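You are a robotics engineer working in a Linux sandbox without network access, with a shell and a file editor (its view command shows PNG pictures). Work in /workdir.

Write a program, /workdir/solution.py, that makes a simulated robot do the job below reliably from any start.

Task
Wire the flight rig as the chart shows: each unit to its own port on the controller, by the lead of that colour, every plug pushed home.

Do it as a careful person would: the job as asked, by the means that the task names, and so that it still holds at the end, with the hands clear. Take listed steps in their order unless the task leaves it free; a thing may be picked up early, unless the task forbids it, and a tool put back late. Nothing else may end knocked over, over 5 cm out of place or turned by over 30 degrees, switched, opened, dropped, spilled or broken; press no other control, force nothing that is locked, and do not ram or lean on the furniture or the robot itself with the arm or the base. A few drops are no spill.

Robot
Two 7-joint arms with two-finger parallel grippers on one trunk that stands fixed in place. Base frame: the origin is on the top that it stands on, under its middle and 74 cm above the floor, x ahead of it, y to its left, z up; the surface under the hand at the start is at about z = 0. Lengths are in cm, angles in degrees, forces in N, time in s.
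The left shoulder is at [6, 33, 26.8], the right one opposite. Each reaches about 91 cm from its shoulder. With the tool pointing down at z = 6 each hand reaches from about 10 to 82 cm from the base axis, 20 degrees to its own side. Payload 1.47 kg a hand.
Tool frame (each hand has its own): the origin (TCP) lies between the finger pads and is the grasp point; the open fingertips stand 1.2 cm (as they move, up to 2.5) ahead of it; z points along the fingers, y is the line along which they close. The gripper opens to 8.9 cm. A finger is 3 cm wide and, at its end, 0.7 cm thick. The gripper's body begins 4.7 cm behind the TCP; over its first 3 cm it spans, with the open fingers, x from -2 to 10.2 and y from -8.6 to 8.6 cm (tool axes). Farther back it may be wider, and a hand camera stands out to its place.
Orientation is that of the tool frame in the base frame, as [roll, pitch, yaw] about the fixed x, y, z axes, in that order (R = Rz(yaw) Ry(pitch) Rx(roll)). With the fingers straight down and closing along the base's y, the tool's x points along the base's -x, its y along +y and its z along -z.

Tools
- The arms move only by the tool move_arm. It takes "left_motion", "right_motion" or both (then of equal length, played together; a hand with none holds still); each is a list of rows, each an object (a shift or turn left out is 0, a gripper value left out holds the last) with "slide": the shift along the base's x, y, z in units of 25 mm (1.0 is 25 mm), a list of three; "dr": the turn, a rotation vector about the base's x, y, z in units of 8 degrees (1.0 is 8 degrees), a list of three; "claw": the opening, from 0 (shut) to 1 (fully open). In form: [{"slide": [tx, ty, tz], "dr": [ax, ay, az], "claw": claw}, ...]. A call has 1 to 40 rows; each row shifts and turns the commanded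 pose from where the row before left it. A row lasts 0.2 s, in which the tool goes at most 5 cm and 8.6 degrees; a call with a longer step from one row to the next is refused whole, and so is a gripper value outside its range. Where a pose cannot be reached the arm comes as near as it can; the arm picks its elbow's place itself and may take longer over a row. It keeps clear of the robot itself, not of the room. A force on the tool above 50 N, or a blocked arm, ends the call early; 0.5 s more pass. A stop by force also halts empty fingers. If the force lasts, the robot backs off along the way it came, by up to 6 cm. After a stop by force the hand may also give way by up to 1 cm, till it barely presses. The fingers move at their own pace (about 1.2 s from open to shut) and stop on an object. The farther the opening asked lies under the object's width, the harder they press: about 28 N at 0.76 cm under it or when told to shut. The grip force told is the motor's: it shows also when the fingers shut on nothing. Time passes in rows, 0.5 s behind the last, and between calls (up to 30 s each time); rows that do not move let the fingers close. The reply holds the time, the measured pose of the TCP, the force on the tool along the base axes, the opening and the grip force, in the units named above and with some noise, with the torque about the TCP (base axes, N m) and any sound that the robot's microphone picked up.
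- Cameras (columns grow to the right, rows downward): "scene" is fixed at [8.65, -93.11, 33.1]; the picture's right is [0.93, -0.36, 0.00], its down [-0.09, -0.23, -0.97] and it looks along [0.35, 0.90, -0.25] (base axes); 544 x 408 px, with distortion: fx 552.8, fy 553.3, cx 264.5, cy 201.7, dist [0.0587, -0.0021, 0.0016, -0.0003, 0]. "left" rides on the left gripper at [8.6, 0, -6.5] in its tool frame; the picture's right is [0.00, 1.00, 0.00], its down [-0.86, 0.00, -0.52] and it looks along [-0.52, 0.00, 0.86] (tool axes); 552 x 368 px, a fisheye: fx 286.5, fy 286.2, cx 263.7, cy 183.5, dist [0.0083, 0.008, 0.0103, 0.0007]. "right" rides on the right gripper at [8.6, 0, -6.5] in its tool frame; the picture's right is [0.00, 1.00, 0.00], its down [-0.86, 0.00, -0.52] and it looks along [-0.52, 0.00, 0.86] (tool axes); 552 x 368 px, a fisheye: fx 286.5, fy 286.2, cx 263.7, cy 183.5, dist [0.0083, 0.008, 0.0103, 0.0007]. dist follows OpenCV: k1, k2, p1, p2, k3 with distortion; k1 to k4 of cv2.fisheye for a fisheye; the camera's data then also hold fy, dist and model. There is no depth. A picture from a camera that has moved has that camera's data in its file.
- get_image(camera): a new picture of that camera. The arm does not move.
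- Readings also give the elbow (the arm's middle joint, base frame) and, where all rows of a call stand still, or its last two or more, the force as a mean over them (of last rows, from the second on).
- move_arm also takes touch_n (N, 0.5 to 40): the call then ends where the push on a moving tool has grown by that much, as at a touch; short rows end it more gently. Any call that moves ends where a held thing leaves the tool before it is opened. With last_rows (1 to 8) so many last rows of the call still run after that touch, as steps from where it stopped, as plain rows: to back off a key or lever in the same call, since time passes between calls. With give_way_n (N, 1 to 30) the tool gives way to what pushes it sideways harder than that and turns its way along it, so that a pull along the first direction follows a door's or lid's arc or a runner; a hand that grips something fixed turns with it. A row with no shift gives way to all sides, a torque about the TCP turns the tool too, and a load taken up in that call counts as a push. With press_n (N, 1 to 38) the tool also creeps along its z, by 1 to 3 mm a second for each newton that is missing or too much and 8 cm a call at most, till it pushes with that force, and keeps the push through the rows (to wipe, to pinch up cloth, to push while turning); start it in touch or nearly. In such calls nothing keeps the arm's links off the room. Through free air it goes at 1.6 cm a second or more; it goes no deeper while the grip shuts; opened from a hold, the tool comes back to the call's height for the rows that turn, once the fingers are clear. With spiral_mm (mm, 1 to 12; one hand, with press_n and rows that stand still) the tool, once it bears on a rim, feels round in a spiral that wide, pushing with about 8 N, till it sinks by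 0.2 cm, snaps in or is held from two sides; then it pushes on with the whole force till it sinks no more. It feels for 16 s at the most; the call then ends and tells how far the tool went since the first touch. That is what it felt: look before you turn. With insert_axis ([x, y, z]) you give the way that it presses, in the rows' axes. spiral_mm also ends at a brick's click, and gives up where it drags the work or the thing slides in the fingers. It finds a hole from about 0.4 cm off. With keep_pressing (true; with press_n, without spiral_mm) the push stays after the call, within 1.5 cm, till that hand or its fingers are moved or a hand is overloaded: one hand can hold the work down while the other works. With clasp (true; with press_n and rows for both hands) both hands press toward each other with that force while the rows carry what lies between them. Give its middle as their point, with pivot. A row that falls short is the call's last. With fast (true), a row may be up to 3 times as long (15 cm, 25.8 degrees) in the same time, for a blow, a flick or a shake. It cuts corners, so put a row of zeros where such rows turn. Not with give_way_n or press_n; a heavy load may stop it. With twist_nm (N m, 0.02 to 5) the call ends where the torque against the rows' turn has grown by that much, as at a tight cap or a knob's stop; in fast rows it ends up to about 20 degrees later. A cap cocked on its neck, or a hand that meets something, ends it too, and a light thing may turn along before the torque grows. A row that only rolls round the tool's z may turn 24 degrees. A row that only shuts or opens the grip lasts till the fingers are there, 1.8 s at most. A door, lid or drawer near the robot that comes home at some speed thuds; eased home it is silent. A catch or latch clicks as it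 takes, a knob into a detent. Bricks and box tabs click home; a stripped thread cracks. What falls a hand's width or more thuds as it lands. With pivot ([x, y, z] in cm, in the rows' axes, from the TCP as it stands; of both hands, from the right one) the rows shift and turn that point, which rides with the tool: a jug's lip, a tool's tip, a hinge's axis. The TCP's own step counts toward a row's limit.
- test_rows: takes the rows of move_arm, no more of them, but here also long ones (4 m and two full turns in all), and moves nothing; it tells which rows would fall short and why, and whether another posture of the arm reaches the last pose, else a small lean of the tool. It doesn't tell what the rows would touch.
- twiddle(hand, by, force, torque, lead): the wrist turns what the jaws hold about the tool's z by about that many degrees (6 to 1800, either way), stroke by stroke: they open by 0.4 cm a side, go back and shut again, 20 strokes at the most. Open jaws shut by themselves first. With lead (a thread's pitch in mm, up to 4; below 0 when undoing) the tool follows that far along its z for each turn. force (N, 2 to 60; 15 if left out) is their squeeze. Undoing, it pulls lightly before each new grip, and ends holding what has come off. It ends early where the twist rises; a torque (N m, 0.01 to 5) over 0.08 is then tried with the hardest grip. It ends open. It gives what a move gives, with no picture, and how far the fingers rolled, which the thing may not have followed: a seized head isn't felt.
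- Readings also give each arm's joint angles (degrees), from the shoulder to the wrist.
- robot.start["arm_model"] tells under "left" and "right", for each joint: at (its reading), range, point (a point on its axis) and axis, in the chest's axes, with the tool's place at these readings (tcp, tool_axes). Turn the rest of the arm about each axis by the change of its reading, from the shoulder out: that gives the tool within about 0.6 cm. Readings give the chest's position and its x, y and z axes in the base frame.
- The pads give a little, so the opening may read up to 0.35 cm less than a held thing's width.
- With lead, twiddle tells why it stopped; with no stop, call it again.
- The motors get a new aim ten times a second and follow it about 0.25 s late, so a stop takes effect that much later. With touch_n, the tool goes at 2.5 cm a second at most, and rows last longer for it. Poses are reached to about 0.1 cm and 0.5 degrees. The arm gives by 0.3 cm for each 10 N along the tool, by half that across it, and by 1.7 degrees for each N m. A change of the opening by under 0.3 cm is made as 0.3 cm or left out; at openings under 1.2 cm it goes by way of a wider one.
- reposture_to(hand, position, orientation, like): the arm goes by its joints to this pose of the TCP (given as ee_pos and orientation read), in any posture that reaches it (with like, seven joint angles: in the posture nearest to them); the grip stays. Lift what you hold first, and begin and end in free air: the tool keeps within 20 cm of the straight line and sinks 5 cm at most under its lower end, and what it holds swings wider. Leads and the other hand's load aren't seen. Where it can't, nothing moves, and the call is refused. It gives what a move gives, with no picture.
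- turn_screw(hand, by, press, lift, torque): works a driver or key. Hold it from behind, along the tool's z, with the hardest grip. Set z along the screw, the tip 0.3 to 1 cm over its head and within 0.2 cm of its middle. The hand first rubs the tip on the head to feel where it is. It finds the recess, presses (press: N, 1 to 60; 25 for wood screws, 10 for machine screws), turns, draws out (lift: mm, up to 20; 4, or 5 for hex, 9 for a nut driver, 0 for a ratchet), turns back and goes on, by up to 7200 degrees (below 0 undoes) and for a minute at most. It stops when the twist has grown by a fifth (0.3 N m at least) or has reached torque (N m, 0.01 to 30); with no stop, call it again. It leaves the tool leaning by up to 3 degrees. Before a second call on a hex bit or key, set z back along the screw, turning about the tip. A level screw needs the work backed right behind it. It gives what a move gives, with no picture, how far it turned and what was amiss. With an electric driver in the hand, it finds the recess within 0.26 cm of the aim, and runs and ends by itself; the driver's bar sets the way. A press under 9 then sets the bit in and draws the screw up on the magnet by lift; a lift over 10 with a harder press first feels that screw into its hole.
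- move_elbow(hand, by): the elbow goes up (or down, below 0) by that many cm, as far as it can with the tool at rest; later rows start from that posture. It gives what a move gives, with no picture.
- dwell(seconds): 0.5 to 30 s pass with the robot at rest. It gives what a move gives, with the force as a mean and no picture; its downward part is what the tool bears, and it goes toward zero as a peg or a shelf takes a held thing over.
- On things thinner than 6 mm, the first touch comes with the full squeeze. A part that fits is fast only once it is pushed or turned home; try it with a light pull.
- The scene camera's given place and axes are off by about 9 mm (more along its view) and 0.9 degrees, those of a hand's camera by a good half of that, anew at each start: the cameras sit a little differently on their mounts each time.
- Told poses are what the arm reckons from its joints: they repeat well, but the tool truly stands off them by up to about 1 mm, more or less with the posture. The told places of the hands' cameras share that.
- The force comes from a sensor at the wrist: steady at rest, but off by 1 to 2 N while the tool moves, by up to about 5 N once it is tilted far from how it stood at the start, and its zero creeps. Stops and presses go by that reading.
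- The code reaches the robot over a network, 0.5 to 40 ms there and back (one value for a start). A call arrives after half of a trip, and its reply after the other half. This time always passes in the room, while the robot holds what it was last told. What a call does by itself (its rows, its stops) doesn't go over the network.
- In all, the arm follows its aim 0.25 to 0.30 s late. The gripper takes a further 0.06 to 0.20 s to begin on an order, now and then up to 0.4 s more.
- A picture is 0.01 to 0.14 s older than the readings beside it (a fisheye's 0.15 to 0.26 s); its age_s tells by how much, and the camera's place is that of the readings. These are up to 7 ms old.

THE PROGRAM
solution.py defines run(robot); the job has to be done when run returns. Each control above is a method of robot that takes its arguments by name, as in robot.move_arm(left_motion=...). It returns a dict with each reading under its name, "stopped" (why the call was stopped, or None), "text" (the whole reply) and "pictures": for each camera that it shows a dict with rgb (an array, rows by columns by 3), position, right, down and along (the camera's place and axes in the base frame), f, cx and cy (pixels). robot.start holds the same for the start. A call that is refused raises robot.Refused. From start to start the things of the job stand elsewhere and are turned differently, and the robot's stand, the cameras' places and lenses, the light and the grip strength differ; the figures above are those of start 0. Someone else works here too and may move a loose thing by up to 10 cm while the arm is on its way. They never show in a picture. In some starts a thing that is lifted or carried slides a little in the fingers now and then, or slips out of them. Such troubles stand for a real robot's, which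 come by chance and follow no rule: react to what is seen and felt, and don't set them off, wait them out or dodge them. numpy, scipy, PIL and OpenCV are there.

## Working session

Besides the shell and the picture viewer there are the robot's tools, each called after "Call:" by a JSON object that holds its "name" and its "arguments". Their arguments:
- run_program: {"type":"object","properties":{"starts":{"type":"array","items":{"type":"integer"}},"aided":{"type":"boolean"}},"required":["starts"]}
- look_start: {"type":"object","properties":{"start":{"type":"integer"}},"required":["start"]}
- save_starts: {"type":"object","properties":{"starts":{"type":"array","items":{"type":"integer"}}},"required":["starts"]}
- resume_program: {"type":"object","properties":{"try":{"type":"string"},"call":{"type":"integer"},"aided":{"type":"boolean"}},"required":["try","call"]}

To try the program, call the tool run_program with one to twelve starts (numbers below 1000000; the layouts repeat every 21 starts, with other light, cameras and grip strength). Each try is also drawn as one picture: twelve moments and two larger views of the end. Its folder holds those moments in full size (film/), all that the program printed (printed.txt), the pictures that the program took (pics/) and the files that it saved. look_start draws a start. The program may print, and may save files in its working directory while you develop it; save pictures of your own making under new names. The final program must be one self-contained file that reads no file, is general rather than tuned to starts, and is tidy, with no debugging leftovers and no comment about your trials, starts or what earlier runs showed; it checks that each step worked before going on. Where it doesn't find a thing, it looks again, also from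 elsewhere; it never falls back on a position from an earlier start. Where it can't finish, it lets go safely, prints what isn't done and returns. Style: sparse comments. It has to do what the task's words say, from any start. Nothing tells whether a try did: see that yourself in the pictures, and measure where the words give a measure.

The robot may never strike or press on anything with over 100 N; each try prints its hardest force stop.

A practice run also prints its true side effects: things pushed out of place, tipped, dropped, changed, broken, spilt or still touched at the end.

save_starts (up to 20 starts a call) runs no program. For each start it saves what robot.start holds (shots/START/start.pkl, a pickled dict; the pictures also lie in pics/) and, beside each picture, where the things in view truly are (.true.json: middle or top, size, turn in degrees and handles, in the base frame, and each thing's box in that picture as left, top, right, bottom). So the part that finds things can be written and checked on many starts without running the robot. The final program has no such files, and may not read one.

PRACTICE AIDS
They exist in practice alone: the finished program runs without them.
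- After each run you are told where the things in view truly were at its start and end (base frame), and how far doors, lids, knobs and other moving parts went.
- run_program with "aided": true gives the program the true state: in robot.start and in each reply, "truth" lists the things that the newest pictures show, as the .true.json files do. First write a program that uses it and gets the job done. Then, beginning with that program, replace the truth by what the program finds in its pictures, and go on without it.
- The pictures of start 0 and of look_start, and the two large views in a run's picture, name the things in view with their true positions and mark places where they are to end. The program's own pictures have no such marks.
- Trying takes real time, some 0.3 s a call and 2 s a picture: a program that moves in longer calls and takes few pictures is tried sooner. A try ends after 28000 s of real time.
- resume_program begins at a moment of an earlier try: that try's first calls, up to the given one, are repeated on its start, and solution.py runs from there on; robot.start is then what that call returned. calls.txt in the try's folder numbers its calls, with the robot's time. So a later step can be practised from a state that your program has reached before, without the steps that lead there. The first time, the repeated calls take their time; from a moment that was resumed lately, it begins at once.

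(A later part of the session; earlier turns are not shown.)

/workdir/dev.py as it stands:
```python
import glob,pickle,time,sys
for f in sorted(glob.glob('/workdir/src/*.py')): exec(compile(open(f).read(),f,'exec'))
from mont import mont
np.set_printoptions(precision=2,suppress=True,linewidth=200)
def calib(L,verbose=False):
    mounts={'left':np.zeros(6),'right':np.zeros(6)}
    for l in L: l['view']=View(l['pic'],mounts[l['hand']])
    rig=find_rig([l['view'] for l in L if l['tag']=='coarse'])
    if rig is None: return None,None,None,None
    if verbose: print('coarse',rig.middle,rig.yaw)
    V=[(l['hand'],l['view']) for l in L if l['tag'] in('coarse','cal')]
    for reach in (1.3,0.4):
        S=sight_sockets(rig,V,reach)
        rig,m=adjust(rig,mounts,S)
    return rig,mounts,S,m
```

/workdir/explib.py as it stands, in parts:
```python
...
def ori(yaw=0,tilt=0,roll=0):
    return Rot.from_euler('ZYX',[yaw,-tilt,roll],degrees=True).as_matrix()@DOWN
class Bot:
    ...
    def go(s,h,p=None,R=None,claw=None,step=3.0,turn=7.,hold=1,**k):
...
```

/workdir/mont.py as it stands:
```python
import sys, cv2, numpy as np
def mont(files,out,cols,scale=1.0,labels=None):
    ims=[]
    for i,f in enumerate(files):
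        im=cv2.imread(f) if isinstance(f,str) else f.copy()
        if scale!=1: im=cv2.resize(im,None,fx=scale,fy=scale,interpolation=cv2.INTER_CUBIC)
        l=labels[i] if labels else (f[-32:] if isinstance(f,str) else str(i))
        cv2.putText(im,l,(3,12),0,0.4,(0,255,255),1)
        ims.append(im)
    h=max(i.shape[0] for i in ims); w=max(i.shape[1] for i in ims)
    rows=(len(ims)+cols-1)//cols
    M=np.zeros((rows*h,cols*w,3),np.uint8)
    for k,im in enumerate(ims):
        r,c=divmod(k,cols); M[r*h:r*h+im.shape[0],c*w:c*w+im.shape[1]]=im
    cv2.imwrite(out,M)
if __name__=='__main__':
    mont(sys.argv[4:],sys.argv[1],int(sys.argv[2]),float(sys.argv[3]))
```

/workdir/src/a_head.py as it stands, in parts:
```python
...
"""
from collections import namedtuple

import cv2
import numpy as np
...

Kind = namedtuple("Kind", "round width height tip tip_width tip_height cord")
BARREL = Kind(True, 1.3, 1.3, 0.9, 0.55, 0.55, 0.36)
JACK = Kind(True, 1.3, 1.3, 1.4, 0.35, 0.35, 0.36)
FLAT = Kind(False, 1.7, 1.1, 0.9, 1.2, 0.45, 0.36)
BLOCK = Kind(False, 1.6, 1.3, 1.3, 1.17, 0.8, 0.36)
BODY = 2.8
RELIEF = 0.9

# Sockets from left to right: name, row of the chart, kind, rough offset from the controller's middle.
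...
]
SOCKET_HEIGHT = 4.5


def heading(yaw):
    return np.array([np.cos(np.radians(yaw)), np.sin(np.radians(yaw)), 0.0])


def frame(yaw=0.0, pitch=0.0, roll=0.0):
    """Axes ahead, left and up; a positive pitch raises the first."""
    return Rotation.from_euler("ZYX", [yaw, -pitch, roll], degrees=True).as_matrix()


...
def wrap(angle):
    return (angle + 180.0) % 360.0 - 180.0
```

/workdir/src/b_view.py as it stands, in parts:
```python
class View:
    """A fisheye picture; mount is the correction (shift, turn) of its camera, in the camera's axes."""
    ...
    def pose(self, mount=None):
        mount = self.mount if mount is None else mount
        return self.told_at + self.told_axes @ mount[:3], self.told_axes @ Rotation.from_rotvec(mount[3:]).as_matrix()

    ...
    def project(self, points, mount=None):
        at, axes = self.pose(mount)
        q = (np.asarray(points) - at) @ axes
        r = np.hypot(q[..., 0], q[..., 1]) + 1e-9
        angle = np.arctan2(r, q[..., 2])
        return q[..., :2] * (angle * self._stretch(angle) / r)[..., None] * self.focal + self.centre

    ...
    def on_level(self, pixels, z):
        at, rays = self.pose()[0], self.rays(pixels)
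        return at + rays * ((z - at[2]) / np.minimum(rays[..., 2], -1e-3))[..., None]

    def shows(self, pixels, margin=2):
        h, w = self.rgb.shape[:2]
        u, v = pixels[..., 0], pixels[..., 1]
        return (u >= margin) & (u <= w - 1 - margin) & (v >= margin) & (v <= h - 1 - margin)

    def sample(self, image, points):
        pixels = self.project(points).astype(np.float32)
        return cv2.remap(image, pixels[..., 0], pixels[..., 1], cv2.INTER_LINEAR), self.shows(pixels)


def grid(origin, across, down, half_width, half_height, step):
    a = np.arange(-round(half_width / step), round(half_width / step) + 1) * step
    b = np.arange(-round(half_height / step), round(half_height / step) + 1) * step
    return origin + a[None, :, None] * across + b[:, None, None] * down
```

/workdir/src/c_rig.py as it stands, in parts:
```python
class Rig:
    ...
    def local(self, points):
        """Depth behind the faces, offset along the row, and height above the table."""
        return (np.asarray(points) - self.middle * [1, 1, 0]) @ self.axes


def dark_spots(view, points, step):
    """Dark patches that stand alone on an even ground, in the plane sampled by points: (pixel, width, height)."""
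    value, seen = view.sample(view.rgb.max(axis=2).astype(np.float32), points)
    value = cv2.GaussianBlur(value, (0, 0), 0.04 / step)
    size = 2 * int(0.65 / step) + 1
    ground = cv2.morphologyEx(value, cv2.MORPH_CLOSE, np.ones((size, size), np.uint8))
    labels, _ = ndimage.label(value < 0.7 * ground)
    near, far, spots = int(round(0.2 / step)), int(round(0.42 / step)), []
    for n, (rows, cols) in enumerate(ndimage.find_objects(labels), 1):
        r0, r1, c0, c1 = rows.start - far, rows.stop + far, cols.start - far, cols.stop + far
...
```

View /workdir/v/a.png

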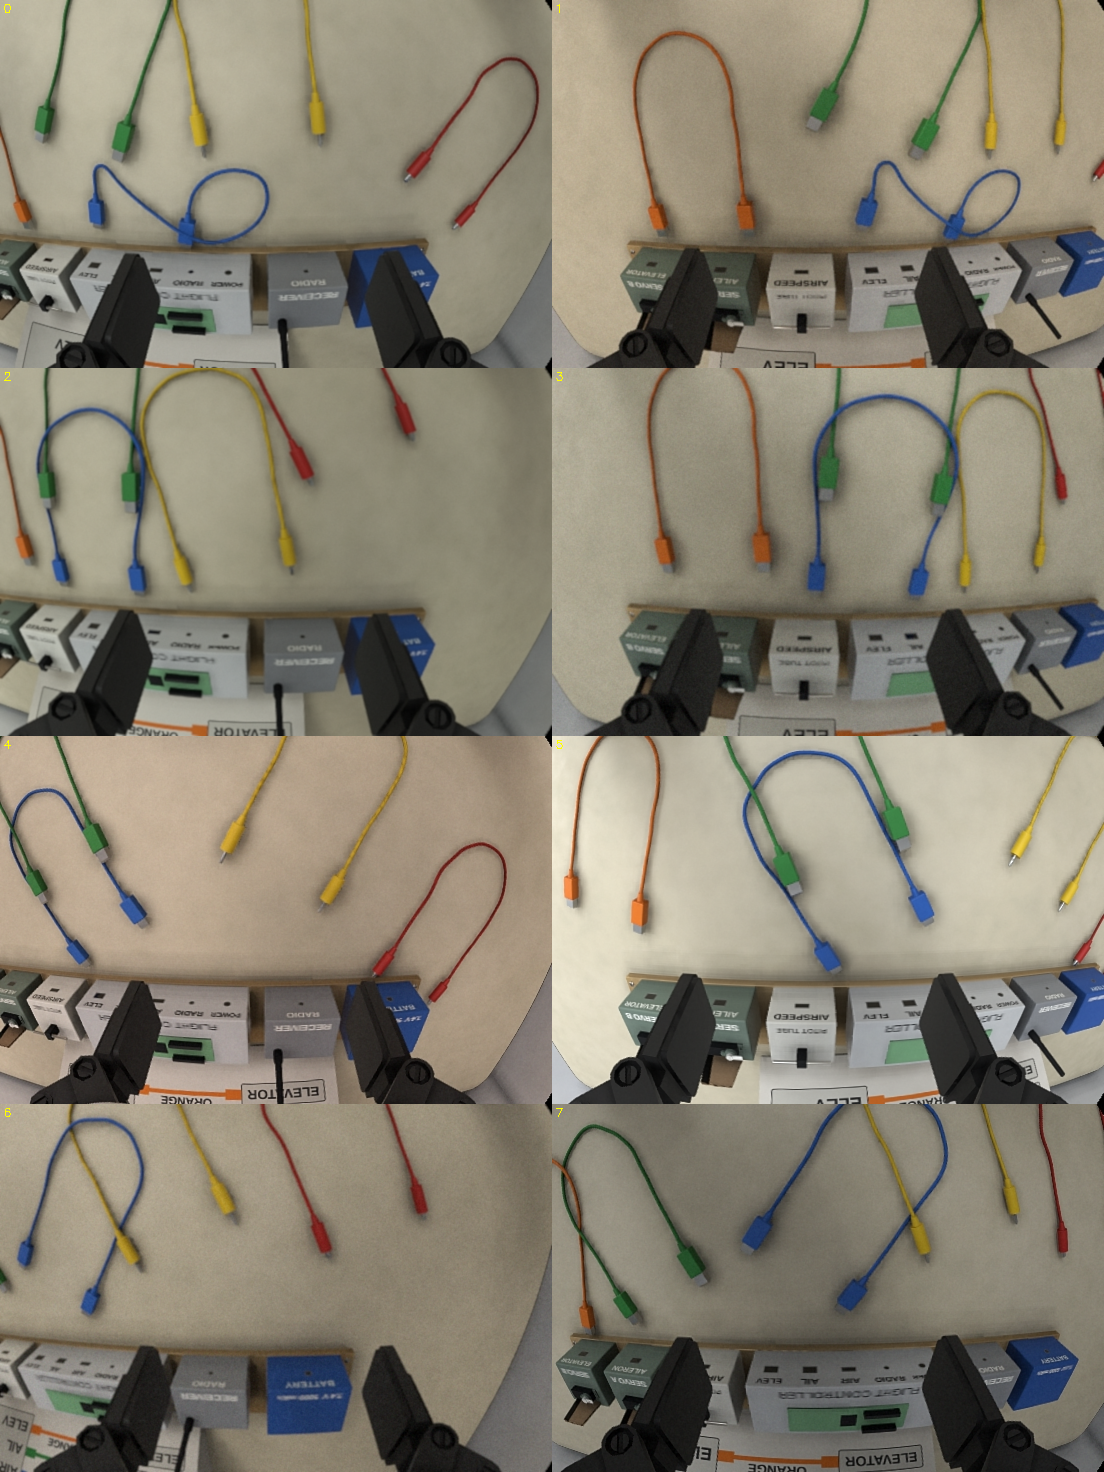

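```bash
cd /workdir && cat > t7.py <<'E'
from dev import *
ims=[];lab=[]
for r in ('004','005','007','008'):
    L=pickle.load(open(f'runs/{r}_start0/log.pkl','rb'))
    for i,l in enumerate(L):
        print(r,i,l['tag'],l['hand'],l['pos'],l['ori'],l['width'])
E
python3 t7.py
```

```text
004 0 top left [35.9, 15.04, 22.0] [-180.0, 0.0, -180.0] 8.88
004 1 front left [42.1, 20.03, 11.0] [180.0, 39.9, -180.0] 8.88
004 2 front left [41.9, 9.92, 11.02] [179.9, 39.9, -180.0] 8.88
004 3 front left [42.09, 0.02, 11.0] [-179.9, 40.3, 179.8] 8.88
004 4 plug left [38.97, 1.09, 7.03] [-179.8, -0.1, -179.9] 8.88
004 5 plug left [39.0, 9.04, 6.94] [179.7, -0.1, -179.9] 8.88
004 6 plug left [38.36, 25.18, 7.02] [180.0, 0.0, 179.9] 8.88
004 7 front right [41.98, -24.93, 11.03] [-179.9, 40.2, -179.8] 8.88
004 8 front right [42.09, -14.99, 10.97] [179.9, 39.8, 179.9] 8.88
004 9 front right [41.98, -5.05, 11.05] [179.9, 39.8, 179.9] 8.88
004 10 plug right [37.54, -25.67, 6.93] [-180.0, 0.0, -179.8] 8.88
004 11 plug right [38.34, -31.44, 7.03] [-180.0, 0.1, -179.9] 8.88
004 12 claw right [38.35, -31.42, 7.03] [-180.0, 0.0, -179.9] 4.46
004 13 claw right [38.35, -31.42, 7.02] [-180.0, 0.1, -179.9] 2.24
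004 14 claw right [38.35, -31.42, 7.02] [-180.0, 0.1, -179.8] 0.0
005 0 pre left [38.46, 1.11, 2.63] [179.8, -0.2, -175.2] 2.87
005 1 grip left [38.46, 1.11, 2.63] [179.8, -0.2, -175.2] 1.72
005 2 lift left [38.38, 1.11, 6.33] [179.8, -0.2, -175.2] 1.72
005 3 before left [41.01, 0.72, 6.18] [179.9, 0.2, 179.0] 1.72
005 4 after left [41.33, 0.58, 5.95] [179.2, -1.7, 178.6] 1.72
005 5 end left [41.86, 0.67, 11.23] [179.8, 0.0, 179.1] 2.67
007 0 before left [39.15, 1.14, 6.61] [-180.0, 0.0, 179.9] 1.72
007 1 in left [42.25, 1.13, 6.57] [179.3, -1.6, 179.5] 1.72
007 2 end left [40.89, 1.21, 11.49] [-179.9, 0.0, 179.8] 2.41
007 3 before left [38.44, 4.92, 6.42] [-179.9, 0.0, 179.9] 1.29
007 4 in left [41.45, 4.97, 6.17] [179.4, -1.6, 179.5] 1.29
007 5 end left [39.85, 5.08, 11.08] [179.9, 0.1, 180.0] 2.44
007 6 before left [38.69, 8.78, 6.22] [180.0, 0.3, -179.9] 1.29
007 7 in left [41.86, 8.78, 6.11] [179.5, -1.7, 179.7] 1.25
007 8 end left [39.99, 8.84, 10.84] [-179.9, 0.0, 180.0] 2.44
007 9 before right [38.81, -2.65, 6.39] [180.0, -0.1, -179.9] 1.58
007 10 in right [42.14, -2.58, 6.47] [-179.4, -1.5, -179.5] 1.58
007 11 end right [40.72, -2.44, 11.36] [180.0, 0.0, -179.9] 2.41
008 0 in left [42.09, 4.99, 6.6] [-179.9, -0.1, 179.8] 1.29
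008 1 end left [41.55, 5.07, 11.78] [-179.8, 0.3, -179.7] 2.38
008 2 in left [42.2, 1.16, 6.88] [179.5, -4.6, 179.9] 1.68
008 3 end left [41.21, 1.19, 11.88] [179.5, -4.5, 179.9] 2.41
008 4 in left [42.27, 8.75, 6.41] [179.5, -1.3, 179.8] 1.25
008 5 end left [42.32, 8.86, 11.46] [-179.9, 0.1, 179.8] 2.44
```

```bash
cd /workdir && cat > t7.py <<'E'
from dev import *
ims=[];lab=[]
for r,idx in (('005',(0,1,2)),('007',(0,1,2,3,4,5,9,10,11))):
    L=pickle.load(open(f'runs/{r}_start0/log.pkl','rb'))
    for i in idx:
        l=L[i]; im=l['pic']['rgb'][60:300,154:374,::-1]
        ims.append(np.ascontiguousarray(im)); lab.append(f"{r} {i} {l['tag']}")
mont(ims,'v/a.png',3,1.7,lab)
E
python3 t7.py
```

```text
(no output)
```

View /workdir/v/a.png

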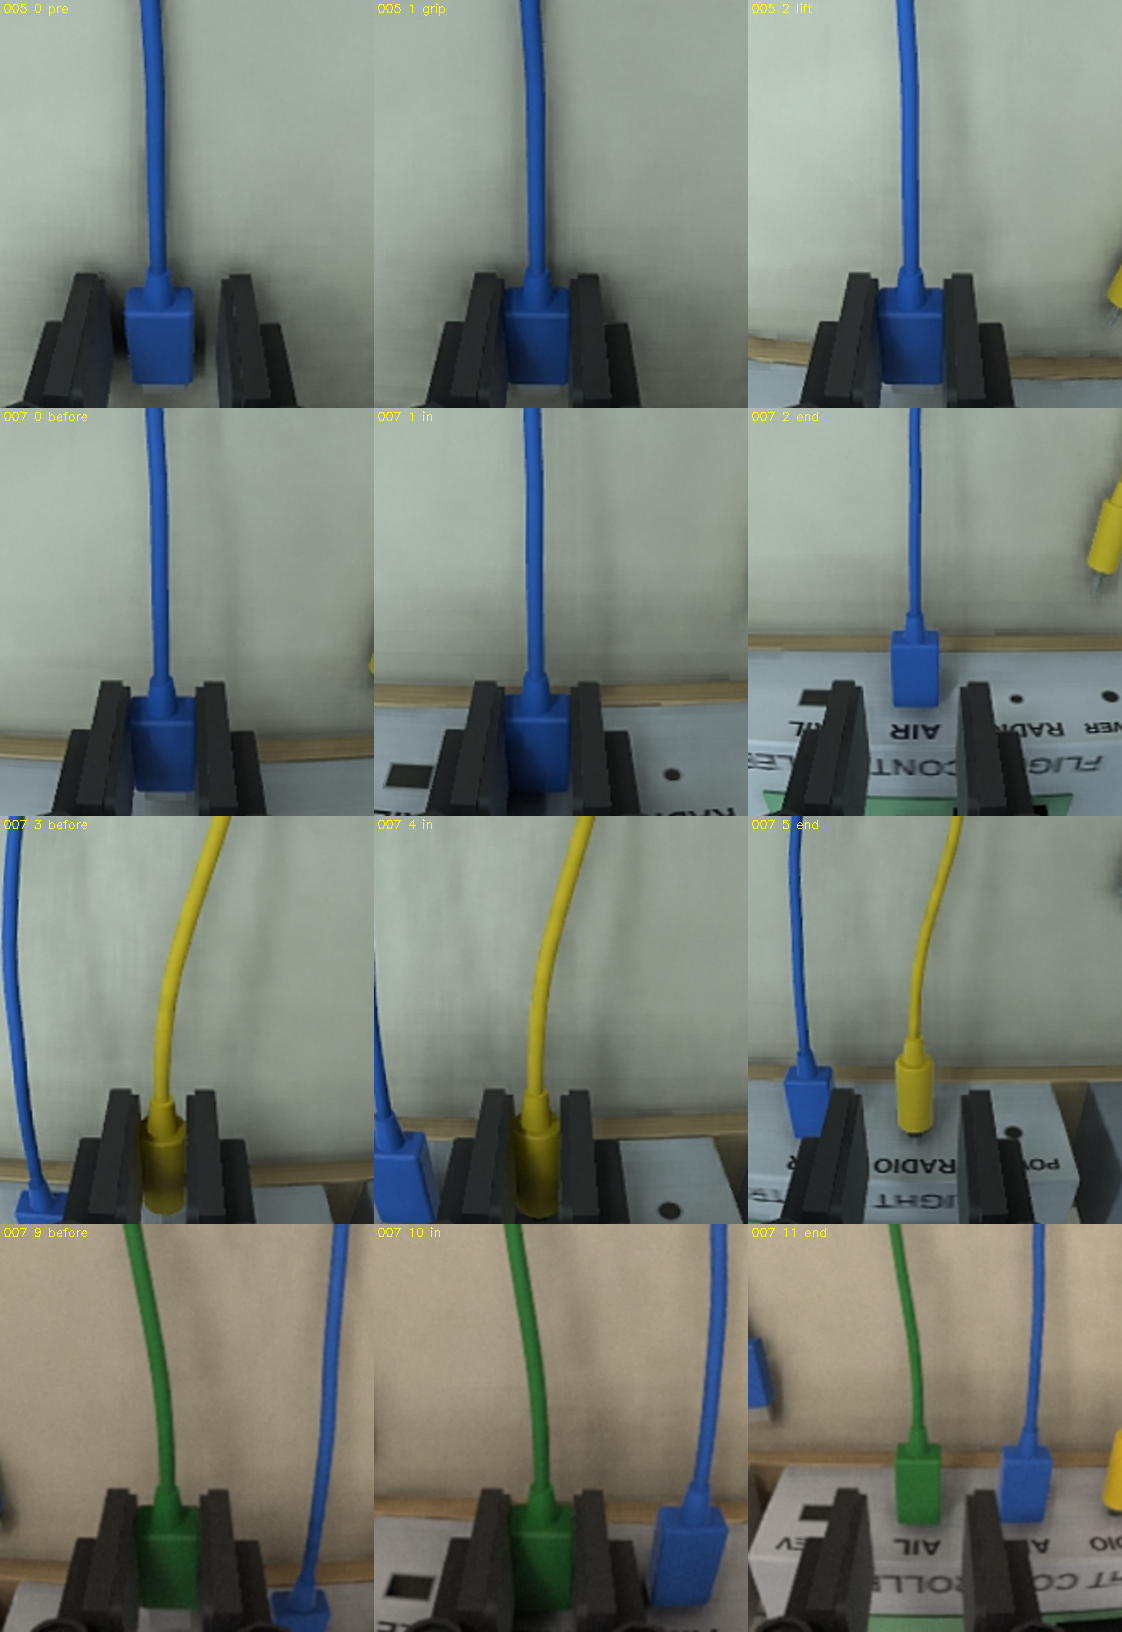

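```bash
cd /workdir && cat > t7.py <<'E'
from dev import *
H=[];S=[]
import collections
st=collections.defaultdict(list)
for s in (0,1,2,5,6,9,11,12,13,15,17,18):
    L=pickle.load(open(f'runs/006_start{s}/log.pkl','rb'))
    for l in L:
        if l['tag']!='top': continue
        rgb=cv2.GaussianBlur(l['pic']['rgb'].astype(np.float32),(0,0),0.6)
        t=np.median(rgb[20:200,100:450].reshape(-1,3),0)
        hsv=cv2.cvtColor(rgb/t,cv2.COLOR_RGB2HSV)
        v=View(l['pic'],np.zeros(6))
        P=v.on_level(np.indices((368,552))[::-1].transpose(1,2,0),0.6)
        ok=(P[...,0]<41.5)&(P[...,0]>15)
        m=ok&(hsv[...,1]>0.3)&(hsv[...,2]>0.1)
        m=cv2.erode(m.astype(np.uint8),np.ones((5,5),np.uint8))>0
        for n,h in dict(red=2,orange=22,yellow=48,green=130,blue=220).items():
            k=m&(np.abs(wrap(hsv[...,0]-h))<(10 if h<60 else 30))
            if k.sum()>30:
                x=hsv[k]; x[:,0]=h+wrap(x[:,0]-h); st[n].append(np.r_[np.median(x,0),np.percentile(x[:,0],[2,98]),np.percentile(x[:,1],5)])
        b=(P[...,0]>42.5)&(P[...,0]<46)&(np.abs(P[...,1])<20)&(hsv[...,1]>0.2)&(np.abs(hsv[...,0]-30)<15)&(hsv[...,2]>0.3)
        if b.sum()>30: x=hsv[b]; st['board'].append(np.r_[np.median(x,0),np.percentile(x[:,0],[2,98]),np.percentile(x[:,1],95)])
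        k=ok&(hsv[...,1]<0.3)&(hsv[...,2]>0.4); st['table'].append([*np.percentile(hsv[k][:,1],[50,90,97]),*t])
for n,x in st.items(): print(n,np.min(x,0),np.median(x,0),np.max(x,0))
E
python3 t7.py
```

```text
red [-2.33  0.63  0.73 -4.32 -0.46  0.59] [-1.06  0.7   0.86 -2.7   1.44  0.66] [ 0.44  0.74  1.06 -0.82  7.96  0.72]
yellow [48.41  0.67  0.8  39.6  49.47  0.45] [49.97  0.73  1.06 48.5  50.88  0.65] [50.75  0.78  1.26 49.95 56.69  0.73]
green [132.73   0.52   0.56 121.29 135.44   0.46] [135.57   0.55   0.67 128.76 137.96   0.52] [137.14   0.59   0.82 135.   155.26   0.56]
blue [221.35   0.71   0.87 196.37 221.86   0.52] [221.91   0.74   1.05 220.99 223.     0.7 ] [222.65   0.77   1.23 221.86 225.05   0.74]
board [33.2   0.25  0.51 26.61 35.96  0.29] [34.77  0.27  0.62 30.78 38.4   0.32] [35.94  0.31  0.74 33.33 41.49  0.38]
table [  0.01   0.02   0.08 122.31 112.79  94.9 ] [  0.01   0.03   0.12 153.58 145.78 125.6 ] [  0.02   0.16   0.18 190.5  185.11 166.71]
orange [21.09  0.65  0.46 13.08 23.98  0.41] [23.88  0.76  1.01 22.19 25.04  0.69] [24.55  0.79  1.17 23.01 31.84  0.74]
```

```bash
cd /workdir && python3 - <<'E'
import re
s=open('src/a_head.py').read()
s=s.replace('''from collections import namedtuple
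''','''from collections import namedtuple
from functools import cached_property
''')
s=s.replace('''Kind = namedtuple("Kind", "round width height tip tip_width tip_height cord")
BARREL = Kind(True, 1.3, 1.3, 0.9, 0.55, 0.55, 0.36)
JACK = Kind(True, 1.3, 1.3, 1.4, 0.35, 0.35, 0.36)
FLAT = Kind(False, 1.7, 1.1, 0.9, 1.2, 0.45, 0.36)
BLOCK = Kind(False, 1.6, 1.3, 1.3, 1.17, 0.8, 0.36)
BODY = 2.8
RELIEF = 0.9
''','''HUES = {"red": -1.0, "orange": 24.0, "yellow": 50.0, "green": 135.0, "blue": 222.0}

Kind = namedtuple("Kind", "round width height tip tip_width tip_height")
BARREL = Kind(True, 1.3, 1.3, 0.9, 0.55, 0.55)
JACK = Kind(True, 1.3, 1.3, 1.4, 0.35, 0.35)
FLAT = Kind(False, 1.7, 1.1, 0.9, 1.2, 0.45)
BLOCK = Kind(False, 1.6, 1.3, 1.3, 1.17, 0.8)
BODY = 2.8
RELIEF = 0.9
RELIEF_RADIUS = 0.31
CORD_RADIUS = 0.19
''')
open('src/a_head.py','w').write(s)
s=open('src/b_view.py').read()
s=s.replace('''        return cv2.remap(image, pixels[..., 0], pixels[..., 1], cv2.INTER_LINEAR), self.shows(pixels)
''','''        return cv2.remap(image, pixels[..., 0], pixels[..., 1], cv2.INTER_LINEAR), self.shows(pixels)

    @cached_property
    def cover(self):
        """For each lead's colour, the share of every pixel that it covers."""
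        rgb = cv2.GaussianBlur(self.rgb.astype(np.float32), (0, 0), 0.6)
        upper = rgb[:len(rgb) // 2:3, ::3].reshape(-1, 3)
        light = upper.max(axis=1)
        table = np.median(upper[(np.ptp(upper, axis=1) < 0.45 * light) & (light >= np.percentile(light, 30))], axis=0)
        hue, saturation, value = cv2.split(cv2.cvtColor(rgb / table, cv2.COLOR_RGB2HSV))
        off = np.abs(wrap(hue - np.array(list(HUES.values()), np.float32)[:, None, None]))
        vivid = (saturation > 0.42) & (saturation * value > 0.07) & (off.min(axis=0) < 25)
        vivid = cv2.morphologyEx(vivid.astype(np.uint8), cv2.MORPH_OPEN, np.ones((2, 2), np.uint8)) > 0
        nearest, window, cover = off.argmin(axis=0), np.ones((5, 5), np.uint8), {}
        for n, colour in enumerate(HUES):
            core = vivid & (nearest == n)
            tint = saturation * value * np.cos(np.radians(np.minimum(off[n], 90))) * (core | ~vivid)
            high, low = cv2.dilate(tint * core, window), cv2.erode(tint, window)
            share = np.clip((tint - low) / np.maximum(high - low, 0.03), 0, 1) * (high > 0)
            cover[colour] = np.maximum(share, cv2.erode(core.astype(np.uint8), window[:3, :3])).astype(np.float32)
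        return cover
''')
open('src/b_view.py','w').write(s)
s=open('src/c_rig.py').read()
s=s.replace('''        return (np.asarray(points) - self.middle * [1, 1, 0]) @ self.axes
''','''        return (np.asarray(points) - self.middle * [1, 1, 0]) @ self.axes

    def place(self, depth, offset, height):
        return self.middle * [1, 1, 0] + self.axes @ [depth, offset, height]

    def holds(self, points, margin=0.0):
        """Whether points lie in the board or in the row of units on it."""
        depth, offset, height = np.moveaxis(self.local(points), -1, 0)
        along = (offset > self.offsets[-1] - BOARD_END - margin) & (offset < self.offsets[0] + BOARD_END + margin)
        return along & np.where(height < BOARD_TOP + margin, depth > -BOARD_LIP - margin,
                                (depth > -margin) & (height < UNIT_TOP + margin))
''')
open('src/c_rig.py','w').write(s)
s=open('src/a_head.py').read()
s=s.replace('''SOCKET_HEIGHT = 4.5
''','''SOCKET_HEIGHT = 4.5
BOARD_TOP, BOARD_LIP, BOARD_END, UNIT_TOP = 1.2, 0.4, 5.7, 7.5
''')
open('src/a_head.py','w').write(s)
E
cat > src/d_plug.py <<'E'


def ring(x, radius, count=16):
    angle = np.arange(count) * 2 * np.pi / count
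    return np.stack([np.full(count, x), radius * np.cos(angle), radius * np.sin(angle)], -1)


class Plug:
    """A plug: the middle of its body's front face, and its axes ahead, left and up."""

    def __init__(self, colour, kind, at, axes):
        self.colour, self.kind, self.at, self.axes = colour, kind, np.array(at, float), axes
        self.ahead = axes[:, 0]
        self.middle = self.at - BODY / 2 * self.ahead
        self.yaw = np.degrees(np.arctan2(self.ahead[1], self.ahead[0]))
        self.pitch = np.degrees(np.arcsin(np.clip(self.ahead[2], -1, 1)))

    def moved(self, change):
        """Shifted along its own axes, and turned about its middle by roll, pitch and yaw."""
        axes = self.axes @ frame(*change[:2:-1])
        return Plug(self.colour, self.kind, self.middle + self.axes @ change[:3] + BODY / 2 * axes[:, 0], axes)

    def parts(self):
        """The corners of the body, the strain relief and the start of the cord."""
        kind, neck = self.kind, -BODY - RELIEF
        if kind.round:
            body = np.concatenate([ring(0, kind.width / 2), ring(-BODY, kind.width / 2)])
        else:
            body = np.array([[x, y * kind.width / 2, z * kind.height / 2]
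                             for x in (0, -BODY) for y in (-1, 1) for z in (-1, 1)])
        relief = np.concatenate([ring(-BODY, RELIEF_RADIUS, 8), ring(neck, RELIEF_RADIUS, 8)])
        cord = np.concatenate([ring(neck, CORD_RADIUS, 8), ring(neck - 1.2, CORD_RADIUS, 8)])
        return [self.at + part @ self.axes.T for part in (body, relief, cord)]

    def inset(self, view, pixels):
        """How far pixels lie inside the plug's outline."""
        inset = -np.inf
        for part in self.parts():
            corners = view.project(part)
            corners = corners[cv2.convexHull(corners.astype(np.float32), returnPoints=False)[:, 0]]
            edges = np.roll(corners, -1, axis=0) - corners
            inward = edges[:, ::-1] * [-1, 1] / (np.linalg.norm(edges, axis=1, keepdims=True) + 1e-9)
            inset = np.maximum(inset, (inward @ pixels.T - (inward * corners).sum(axis=1)[:, None]).min(axis=0))
        return inset


def patch_round(view, plug, margin):
    """The pixels on and near a plug that nothing of another colour hides, and its colour's cover of them."""
    at = view.pose()[0]
    reach = margin * view.focal[0] / np.linalg.norm(plug.middle - at)
    corners = view.project(np.concatenate(plug.parts()))
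    limit = np.array(view.rgb.shape[1::-1])
    (u0, v0), (u1, v1) = np.clip([corners.min(axis=0) - reach, corners.max(axis=0) + reach], 0, limit).astype(int)
    pixels = np.mgrid[u0:u1, v0:v1].reshape(2, -1).T
    if len(pixels):
        neck, end = view.project(plug.at - np.outer([BODY + RELIEF, BODY + RELIEF + 0.8], plug.ahead))
        pixels = pixels[(plug.inset(view, pixels) > -reach) & ((pixels - end) @ (neck - end) > 0)]
    cover = {colour: share[pixels[:, 1], pixels[:, 0]] for colour, share in view.cover.items()}
    own = cover.pop(plug.colour)
    free = sum(cover.values()) < np.maximum(own, 0.3)
    return pixels[free].astype(float), own[free]


def fit_plug(views, plug, leeway, margins=(0.7, 0.3)):
    """Fits a plug's outline to its colour in the views; leeway is the spread of each part of Plug.moved.

    Returns the plug and the overlap of the two, from 0 to 1.
    """
    leeway = np.array(leeway, float)
    basis = np.diag(leeway)[:, leeway > 0]
    x = np.zeros(basis.shape[1])
    for margin in margins:
        patches = [(view, *patch_round(view, plug.moved(basis @ x), margin)) for view in views]
        patches = [patch for patch in patches if len(patch[1]) > 30]
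        if not patches:
            return plug, 0.0
        seen = np.concatenate([cover for _, _, cover in patches])

        def drawn(x):
            guess = plug.moved(basis @ x)
            return np.concatenate([np.clip(0.5 + guess.inset(view, pixels) / 2.4, 0, 1) for view, pixels, _ in patches])

        x = least_squares(lambda x: np.concatenate([drawn(x) - seen, 0.5 * x]), x,
                          jac=lambda x: slopes(drawn, x), max_nfev=14, xtol=1e-3, ftol=1e-4).x
    outline = drawn(x)
    return plug.moved(basis @ x), np.minimum(outline, seen).sum() / max(np.maximum(outline, seen).sum(), 1.0)


def slopes(drawn, x, step=0.01):
    here = drawn(x)
    return np.concatenate([np.stack([(drawn(x + step * e) - here) / step for e in np.eye(len(x))], -1),
                           0.5 * np.eye(len(x))])


def spot_plugs(view, rig, kinds, known=()):
    """The plugs of these colours that lie on the table in a view, other than the known ones."""
    step, at = 0.1, view.pose()[0]
    points = grid(np.array([at[0] + 8, at[1], 0.7]), np.array([0, 1.0, 0]), np.array([1.0, 0, 0]), 30, 22, step)
    free = ~rig.holds(points) & ~rig.holds(points + (at - points) * (5 / at[2])) & (rig.local(points)[..., 0] < 10)
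    plugs = []
    for colour, kind in kinds.items():
        cover, seen = view.sample(view.cover[colour], points)
        thickness = cv2.distanceTransform(((cover > 0.5) & seen & free).astype(np.uint8), cv2.DIST_L2, 5) * step
        labels, count = ndimage.label(thickness > 0.47)
        for n in range(1, count + 1):
            middle = np.average(points[labels == n], axis=0, weights=thickness[labels == n] - 0.45)
            middle[2] = kind.height / 2
            pixel = view.project(middle)
            if not view.shows(pixel, 14) or any(p.colour == colour and p.inset(view, pixel[None])[0] > -2 for p in known):
                continue
            plug, overlap = settle_plug(view, colour, kind, middle)
            if overlap > 0.62 and all(np.linalg.norm(plug.middle - other.middle) > 1.0 for other in plugs):
                plugs.append(plug)
    return plugs


def settle_plug(view, colour, kind, middle):
    """The best fit of a plug that lies flat about this place, whichever way it points."""
    guesses = [Plug(colour, kind, middle + BODY / 2 * heading(yaw), frame(yaw)) for yaw in range(0, 360, 15)]
    scores = []
    for guess in guesses:
        pixels, cover = patch_round(view, guess, 0.25)
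        inside = guess.inset(view, pixels) > 0
        scores.append((cover * inside).sum() / max(np.maximum(cover, inside).sum(), 1.0))
    best = int(np.argmax(scores))
    fits = [fit_plug([view], guesses[n], [1, 1, 0, 0, 0, 20]) for n in (best, (best + 12) % 24)]
    return max(fits, key=lambda fit: fit[1])
E
cat > t8.py <<'E'
from dev import *
KINDS=dict(red=BARREL,yellow=JACK,blue=FLAT,green=BLOCK,orange=BLOCK)
for s in (0,1,2,5,6,9,11,12,13,15,17,18):
    L=pickle.load(open(f'runs/006_start{s}/log.pkl','rb'))
    rig,mounts,S,m=calib(L)
    out=[]
    for l in L:
        if l['tag']!='top': continue
        t0=time.time(); P=spot_plugs(l['view'],rig,KINDS)
        T=[t for t in l['truth'] if 'plug' in t['name']]
        for p in P:
            c=p.at+p.ahead*(p.kind.tip-(3.7+p.kind.tip)/2)
            tt=[t for t in T if t['name'].startswith(p.colour)]
            if not tt: out.append(f'FALSE {p.colour} {c}'); continue
            t=min(tt,key=lambda t:np.linalg.norm(t['centre']-c))
            e=c-t['centre']; ey=wrap(p.yaw-t['yaw']-90)
            if np.abs(e[:2]).max()>0.3 or abs(ey)>4: out.append(f"BAD {p.colour} {t['centre']} {e} {ey:.0f} cam{l['pos'][1]:.0f}")
        for t in T:
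            px=l['view'].project(np.array(t['centre']))
            if l['view'].shows(px,25) and abs(t['centre'][1]-l['pos'][1])<24 and not any(np.linalg.norm(p.middle-t['centre'])<1.5 for p in P): out.append(f"MISS {t['name']} {t['centre']} cam{l['pos'][1]:.0f}")
        out.append(f'{len(P)}/{time.time()-t0:.1f}s')
    print(s,' | '.join(out))
E
python3 t8.py
```

```text
0 BAD red [38.4, 25.2, 0.7] [-0.4   0.24 -0.05] 2 cam12 | BAD blue [38.9, 1.1, 0.6] [ 7.92 30.64 -0.05] -125 cam12 | 8/1.0s | 4/0.6s | 8/0.9s | 5/0.5s
1 BAD red [40.9, 37.4, 0.7] [-0.59  0.4  -0.05] 4 cam12 | BAD blue [41.6, 4.0, 0.6] [ 5.47 27.71 -0.05] -110 cam12 | 9/1.3s | 5/0.7s | 8/0.9s | 4/0.5s
2 BAD blue [37.0, 3.9, 0.6] [10.01 27.8  -0.05] -118 cam12 | 9/1.2s | 5/0.6s | 8/0.9s | 5/0.7s
5 BAD red [40.7, 36.5, 0.7] [-0.09  0.47 -0.05] 3 cam12 | BAD green [38.0, -15.0, 0.7] [ 0.01  0.36 -0.05] 0 cam12 | 7/0.8s | 5/0.5s | 7/0.8s | BAD green [35.9, -4.4, 0.7] [-0.14 -0.05 -0.05] 5 cam-33 | BAD green [38.0, -15.0, 0.7] [-0.1   0.01 -0.05] 5 cam-33 | 4/0.5s
6 BAD blue [39.7, -1.4, 0.6] [ 7.46 33.24 -0.05] -119 cam12 | 10/1.3s | 4/0.5s | 9/0.9s | 4/0.7s
9 BAD blue [30.5, 4.8, 0.6] [16.39 27.   -0.05] -151 cam12 | 8/1.0s | 4/0.6s | 7/0.8s | 5/0.6s
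11 BAD blue [34.9, -1.5, 0.6] [12.32 33.31 -0.05] -153 cam12 | 9/1.1s | BAD yellow [27.9, 9.6, 0.7] [-0.35  0.28 -0.05] -1 cam33 | 4/0.8s | 7/0.8s | BAD green [27.0, -4.8, 0.7] [ 0.27 -0.31 -0.05] -2 cam-33 | 6/0.7s
12 BAD blue [40.0, 10.7, 0.6] [ 7.16 26.58 -0.05] -115 cam12 | 9/1.1s | 6/0.7s | 8/1.0s | 3/0.4s
13 6/0.7s | 3/0.4s | 8/0.7s | 6/0.7s
15 BAD red [44.3, 40.3, 0.7] [-0.02  0.38 -0.05] 3 cam12 | BAD blue [33.9, 13.8, 0.6] [13.33 18.17 -0.05] -155 cam12 | 9/1.3s | 5/0.6s | 8/0.9s | 4/0.5s
17 7/0.8s | 3/0.6s | BAD blue [35.8, -8.0, 0.6] [11.02 29.85 -0.05] -133 cam1 | MISS yellow plug [36.3, 1.1, 0.6] cam1 | 5/0.7s | BAD green [38.4, -12.6, 0.7] [ 0.16  0.24 -0.05] 4 cam-20 | MISS blue plug [40.1, -18.1, 0.6] cam-20 | MISS green plug [40.6, -23.4, 0.7] cam-20 | 4/0.7s
18 BAD blue [33.3, 14.7, 0.6] [13.5  17.53 -0.05] -154 cam12 | 8/0.9s | 5/0.6s | 7/0.7s | 5/0.6s
```

```bash
cd /workdir && cat > t7.py <<'E'
from dev import *
S=pickle.load(open('shots/0/start.pkl','rb'))
for h in ('left','right'):
    m=S['arm_model'][h]
    print(h,[ (j['range']) for j in (m['joints'] if 'joints' in m else m)])
for s in (0,1,2,5,6,9):
    L=pickle.load(open(f'runs/006_start{s}/log.pkl','rb'))
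    print(s,[np.round(l['joints']).astype(int).tolist() for l in L if l['tag']=='top' and abs(l['pos'][1])>30])
for s in range(0,40,3):
    S=pickle.load(open(f'shots/{s}/start.pkl','rb'))
    print(s,S['left_ee_pos'],np.round(S['left_joint angles']).astype(int),S['right_ee_pos'],np.round(S['right_joint angles']).astype(int))
E
python3 t7.py
```

```text
Traceback (most recent call last):
  File "/workdir/t7.py", line 5, in <module>
    print(h,[ (j['range']) for j in (m['joints'] if 'joints' in m else m)])
               ~^^^^^^^^^
TypeError: string indices must be integers, not 'str'
```

```bash
cd /workdir && sed -i "s/print(h,\[ (j.*/print(h,str(m)[:900])/" t7.py && python3 t7.py
```

```text
left {'at': [40.06, -11.89, -13.23, 118.8, -2.81, 72.78, -152.08], 'range': [[-175.0, 175.0], [-116.0, 118.0], [-175.0, 175.0], [-3.0, 181.0], [-175.0, 175.0], [-95.0, 178.0], [-175.0, 175.0]], 'point': [[6.0, 33.0, 0.0], [6.0, 33.0, 0.0], [1.38, 36.88, 28.68], [5.98, 34.59, 29.73], [37.09, 18.52, 27.0], [37.09, 18.52, 27.0], [43.8, 14.95, 17.3]], 'axis': [[0.0, 0.0, -1.0], [0.6436, 0.7654, 0.0], [0.1577, -0.1326, -0.9786], [0.4551, 0.8892, -0.0471], [-0.8439, 0.4476, 0.2956], [0.4685, 0.8835, -0.0004], [-0.0002, 0.0005, 1.0]], 'slides': [False, False, False, False, False, False, False], 'tcp': [43.81, 14.95, 2.32], 'tool_axes': [[-1.0, 0.0003, -0.0002], [0.0003, 1.0, -0.0005], [0.0002, -0.0005, -1.0]]}
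right {'at': [76.9, -36.9, -43.89, 122.28, -24.7, 86.5, -139.01], 'range': [[-175.0, 175.0], [-116.0, 118.0], [-175.0, 175.0], [-3.0, 181.0], [-175.0, 175.0], [-95.0, 178.0], [-175.0, 175.0]], 'point': [[6.0, -33.0, 0.0], [6.0, -33.0, 0.0], [2.01, -50.14, 23.43], [6.24, -48.01, 25.7], [34.51, -27.77, 30.64], [34.51, -27.77, 30.64], [40.26, -22.8, 20.94]], 'axis': [[0.0, 0.0, 1.0], [-0.974, 0.2266, 0.0], [-0.1361, -0.5849, 0.7996], [-0.5763, 0.7033, 0.4163], [0.754, 0.6541, -0.0612], [-0.6553, 0.7553, -0.0008], [0.0004, -0.0007, -1.0]], 'slides': [False, False, False, False, False, False, False], 'tcp': [40.26, -22.81, 5.96], 'tool_axes': [[-1.0, 0.0008, -0.0004], [0.0008, 1.0, -0.0007], [0.0004, -0.0007, -1.0]]}
0 [[10, -32, -10, 151, -5, 69, -176], [26, -34, -24, 150, -13, 70, -168]]
1 [[10, -32, -10, 151, -5, 69, -175], [26, -34, -24, 151, -13, 70, -168]]
2 [[10, -32, -10, 151, -5, 69, -175], [20, -33, -19, 151, -10, 69, -171]]
5 [[10, -32, -10, 151, -5, 69, -175], [-99, -22, 84, 126, -158, -66, -28]]
6 [[10, -32, -9, 151, -5, 69, -175], [24, -34, -22, 151, -12, 70, -168]]
9 [[10, -32, -10, 151, -5, 69, -176], [-99, -25, 83, 127, -156, -67, -30]]
0 [43.82, 14.93, 29.12] [  40  -12  -13  119   -3   73 -152] [40.24, -22.82, 32.75] [  77  -37  -44  122  -25   86 -139]
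3 [42.34, 18.68, 28.76] [  39  -18  -15  124   -5   73 -154] [35.95, -15.51, 33.32] [  60  -28  -23  124  -11   82 -139]
6 [44.45, 12.81, 28.02] [  48   -9  -19  117   -3   71 -150] [42.1, -19.18, 30.5] [  82  -30  -49  122  -23   80 -138]
9 [37.13, 12.48, 34.71] [  61  -22  -22  118   -8   83 -138] [35.15, -17.31, 34.06] [  62  -32  -25  125  -13   85 -138]
12 [34.68, 18.2, 36.17] [  61  -33  -24  122  -13   89 -139] [36.67, -13.71, 30.8] [  54  -24  -18  126   -8   77 -141]
15 [35.76, 16.02, 31.56] [  62  -30  -25  128  -12   80 -138] [35.39, -16.85, 36.23] [  64  -31  -25  120  -13   88 -138]
18 [43.31, 16.36, 28.67] [  40  -14  -14  121   -4   72 -153] [41.77, -19.95, 28.2] [  80  -31  -49  126  -24   77 -139]
21 [37.63, 10.8, 31.97] [  50  -19  -13  120   -4   78 -141] [40.19, -22.94, 31.26] [  77  -38  -45  125  -26   84 -138]
24 [37.58, 11.12, 29.61] [  50  -19  -14  124   -5   74 -141] [36.16, -14.96, 36.47] [  57  -26  -20  118   -9   87 -140]
27 [36.48, 14.12, 31.54] [  61  -26  -24  125  -10   79 -138] [33.83, -19.67, 37.1] [  63  -37  -25  122  -15   92 -138]
30 [36.27, 14.85, 37.08] [  61  -26  -22  116  -10   88 -139] [34.48, -18.6, 35.96] [  63  -35  -25  123  -14   89 -138]
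33 [42.41, 25.39, 34.5] [  74  -34  -46  117  -23   88 -146] [37.49, -11.41, 33.41] [  54  -20  -16  119   -6   80 -140]
36 [43.28, 16.55, 28.22] [  39  -14  -14  122   -4   72 -153] [34.07, -19.36, 38.2] [  64  -35  -25  120  -14   93 -138]
39 [35.66, 16.05, 37.24] [  61  -29  -23  118  -11   89 -139] [40.44, -22.51, 28.37] [  77  -37  -47  129  -27   80 -138]
```

```bash
cd /workdir && cat > e6.py <<'E'
def extra(r): return [l[:300] for l in r['text'].split('\n') if l.split(':')[0] not in r]
def run(robot):
    b=Bot(robot)
    for h,sg in (('left',1),('right',-1)):
        o='right' if h=='left' else 'left'
        b.cmd[o]=b.pose(o); b.go(o,[30,-sg*40,25],ori())
        for x,y,z,yaw in ((33,35,13,0),(40,37,12,-37),(40,37,6,-37),(40,37,6,-60),(40,37,6,-90),(40,8,7,0),(24,30,6,-30),(24,30,6,-60),(40,25,7,0),(40,52,6,-20),(40,52,6,-45),(36,30,6,90),(36,30,6,170),(40,0,7,0),(24,0,6,-40),(24,0,6,-90),(24,0,6,40),(38,-14,6,40),(38,-14,6,-40),(33,35,13,0)):
            b.cmd[h]=b.pose(h); r=b.go(h,[x,sg*y,z],ori(sg*yaw))
            p,R=b.pose(h); e=np.linalg.norm(p-[x,sg*y,z]); a=np.degrees(Rot.from_matrix(R@ori(sg*yaw).T).magnitude())
            print(h[0],(x,y,z,yaw),f'{e:.2f} {a:.1f}',np.round(r[h+'_joint angles']).astype(int).tolist(),np.round(r[h+'_elbow']).astype(int).tolist(),extra(r) if e>.3 or a>1.5 else '')
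E
cat explib.py e6.py > solution.py
```

```text
(no output)
```

Call:
{"name": "run_program", "arguments": {"starts": [0], "aided": true}}

```text
start 0: the program ran to its end; ended at 102 s after 42 calls; force stops 0; side effects: none; picture: runs/009_start0/film.png
truly, at the start (base frame, cm): red rig lead middle [26.2, 26.0, 0.3]; red plug middle [38.4, 25.2, 0.7], turned -123.0 degrees; red plug middle [33.9, 14.3, 0.6], turned -128.0 degrees; yellow rig lead middle [27.5, 15.7, 0.2]; yellow plug middle [39.7, 20.1, 0.7], turned -99.0 degrees; yellow plug middle [39.0, 9.0, 0.7], turned -97.0 degrees; blue rig lead middle [27.8, -5.5, 0.2]; blue plug middle [39.9, -9.9, 0.6], turned -85.0 degrees; blue plug middle [38.9, 1.1, 0.6], turned -85.0 degrees; green rig lead middle [24.9, -22.5, 0.2]; green plug middle [37.6, -25.7, 0.7], turned -79.0 degrees; green plug middle [35.5, -14.9, 0.7], turned -79.0 degrees; orange rig lead middle [26.4, -36.8, 0.2]; orange plug middle [38.2, -42.4, 0.7], turned -91.0 degrees; orange plug middle [38.3, -31.4, 0.7], turned -91.0 degrees; wiring chart middle [65.6, -13.4, 13.3], turned -92.0 degrees
truly, at the end (base frame, cm): red rig lead middle [26.2, 26.0, 0.3]; red plug middle [38.4, 25.2, 0.7], turned -123.0 degrees; red plug middle [33.9, 14.3, 0.6], turned -128.0 degrees; yellow rig lead middle [27.5, 15.7, 0.2]; yellow plug middle [39.7, 20.1, 0.7], turned -99.0 degrees; yellow plug middle [39.0, 9.0, 0.7], turned -97.0 degrees; blue rig lead middle [27.8, -5.5, 0.2]; blue plug middle [39.9, -9.9, 0.6], turned -85.0 degrees; blue plug middle [38.9, 1.1, 0.6], turned -85.0 degrees; green rig lead middle [24.9, -22.5, 0.2]; green plug middle [37.6, -25.7, 0.7], turned -79.0 degrees; green plug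 middle [35.5, -14.9, 0.7], turned -79.0 degrees; orange rig lead middle [26.4, -36.8, 0.2]; orange plug middle [38.2, -42.4, 0.7], turned -91.0 degrees; orange plug middle [38.3, -31.4, 0.7], turned -91.0 degrees; wiring chart middle [65.6, -13.4, 13.3], turned -92.0 degrees
44, -87, 101, -158] [2, 62, 24] []
stopped stopped in row 2 (left hand): the arm was blocked (forearm on something outside); the commanded pose is now the measured one
l (40, 52, 6, -45) 8.05 25.6 [73, -97, -81, 144, -87, 100, -163] [2, 62, 24] []
l (36, 30, 6, 90) 0.15 0.4 [86, -92, -82, 155, -83, 96, -29] [9, 63, 27] 
l (36, 30, 6, 170) 0.13 0.4 [85, -88, -82, 155, -82, 91, 50] [9, 63, 29] 
l (40, 0, 7, 0) 0.10 0.4 [152, -87, -84, 120, -84, 94, -87] [34, 42, 29] 
l (24, 0, 6, -40) 0.06 0.2 [154, -89, -83, 141, -84, 94, -105] [35, 41, 28] 
l (24, 0, 6, -90) 0.04 0.2 [154, -91, -83, 141, -85, 95, -155] [35, 41, 27] 
l (24, 0, 6, 40) 0.04 0.1 [154, -86, -84, 141, -83, 91, -25] [35, 41, 29] 
l (38, -14, 6, 40) 2.09 0.2 [175, -81, -91, 103, -82, 87, -42] [35, 30, 31] []
l (38, -14, 6, -40) 1.83 73.9 [175, -84, -89, 103, -84, 90, -48] [36, 30, 30] []
l (33, 35, 13, 0) 0.13 0.3 [75, -96, -65, 156, -69, 105, -127] [3, 63, 26] 
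r (33, 35, 13, 0) 0.06 0.1 [57, -62, -60, 159, -53, 74, -141] [-3, -56, 43] 
r (40, 37, 12, -37) 0.07 0.1 [75, -67, -74, 146, -64, 79, -175] [4, -60, 40] 
r (40, 37, 6, -37) 0.04 0.2 [78, -66, -86, 148, -73, 72, -173] [5, -60, 39] 
r (40, 37, 6, -60) 0.03 16.1 [82, -100, -81, 147, -88, 103, -176] [7, -63, 23] []
r (40, 37, 6, -90) 0.13 46.2 [82, -100, -81, 147, -88, 104, -176] [7, -62, 22] []
r (40, 8, 7, 0) 0.07 0.2 [137, -89, -83, 131, -84, 95, -92] [31, -49, 28] 
r (24, 30, 6, -30) 0.03 0.3 [60, -99, -77, 178, -77, 99, -152] [-4, -61, 23] 
r (24, 30, 6, -60) 0.19 3.2 [65, -116, -81, 177, -83, 116, -175] [-1, -59, 15] []
r (40, 25, 7, 0) 0.10 0.3 [102, -88, -81, 145, -82, 93, -112] [17, -61, 29] 
r (40, 52, 6, -20) 0.14 0.5 [67, -97, -81, 138, -88, 101, -175] [-1, -62, 24] 
r (40, 52, 6, -45) 0.14 25.6 [67, -97, -81, 138, -88, 101, -175] [-1, -62, 24] []
r (36, 30, 6, 90) 0.15 0.3 [86, -93, -82, 155, -84, 96, -29] [9, -63, 26] 
r (36, 30, 6, 170) 0.05 0.2 [85, -89, -82, 155, -82, 92, 50] [9, -63, 28] 
r (40, 0, 7, 0) 0.05 0.3 [152, -88, -84, 120, -85, 95, -88] [34, -42, 28] 
r (24, 0, 6, -40) 0.04 0.2 [154, -90, -83, 141, -85, 94, -105] [35, -41, 27] 
r (24, 0, 6, -90) 0.04 0.1 [154, -92, -83, 140, -85, 96, -155] [35, -41, 27] 
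r (24, 0, 6, 40) 0.05 0.1 [154, -87, -84, 141, -83, 91, -25] [34, -41, 29] 
r (38, -14, 6, 40) 1.97 0.4 [175, -80, -92, 103, -80, 86, -42] [35, -30, 32] []
r (38, -14, 6, -40) 1.80 74.2 [175, -80, -92, 103, -80, 86, -48] [35, -30, 32] []
r (33, 35, 13, 0) 0.11 0.2 [76, -98, -65, 156, -70, 108, -126] [4, -63, 25]
```

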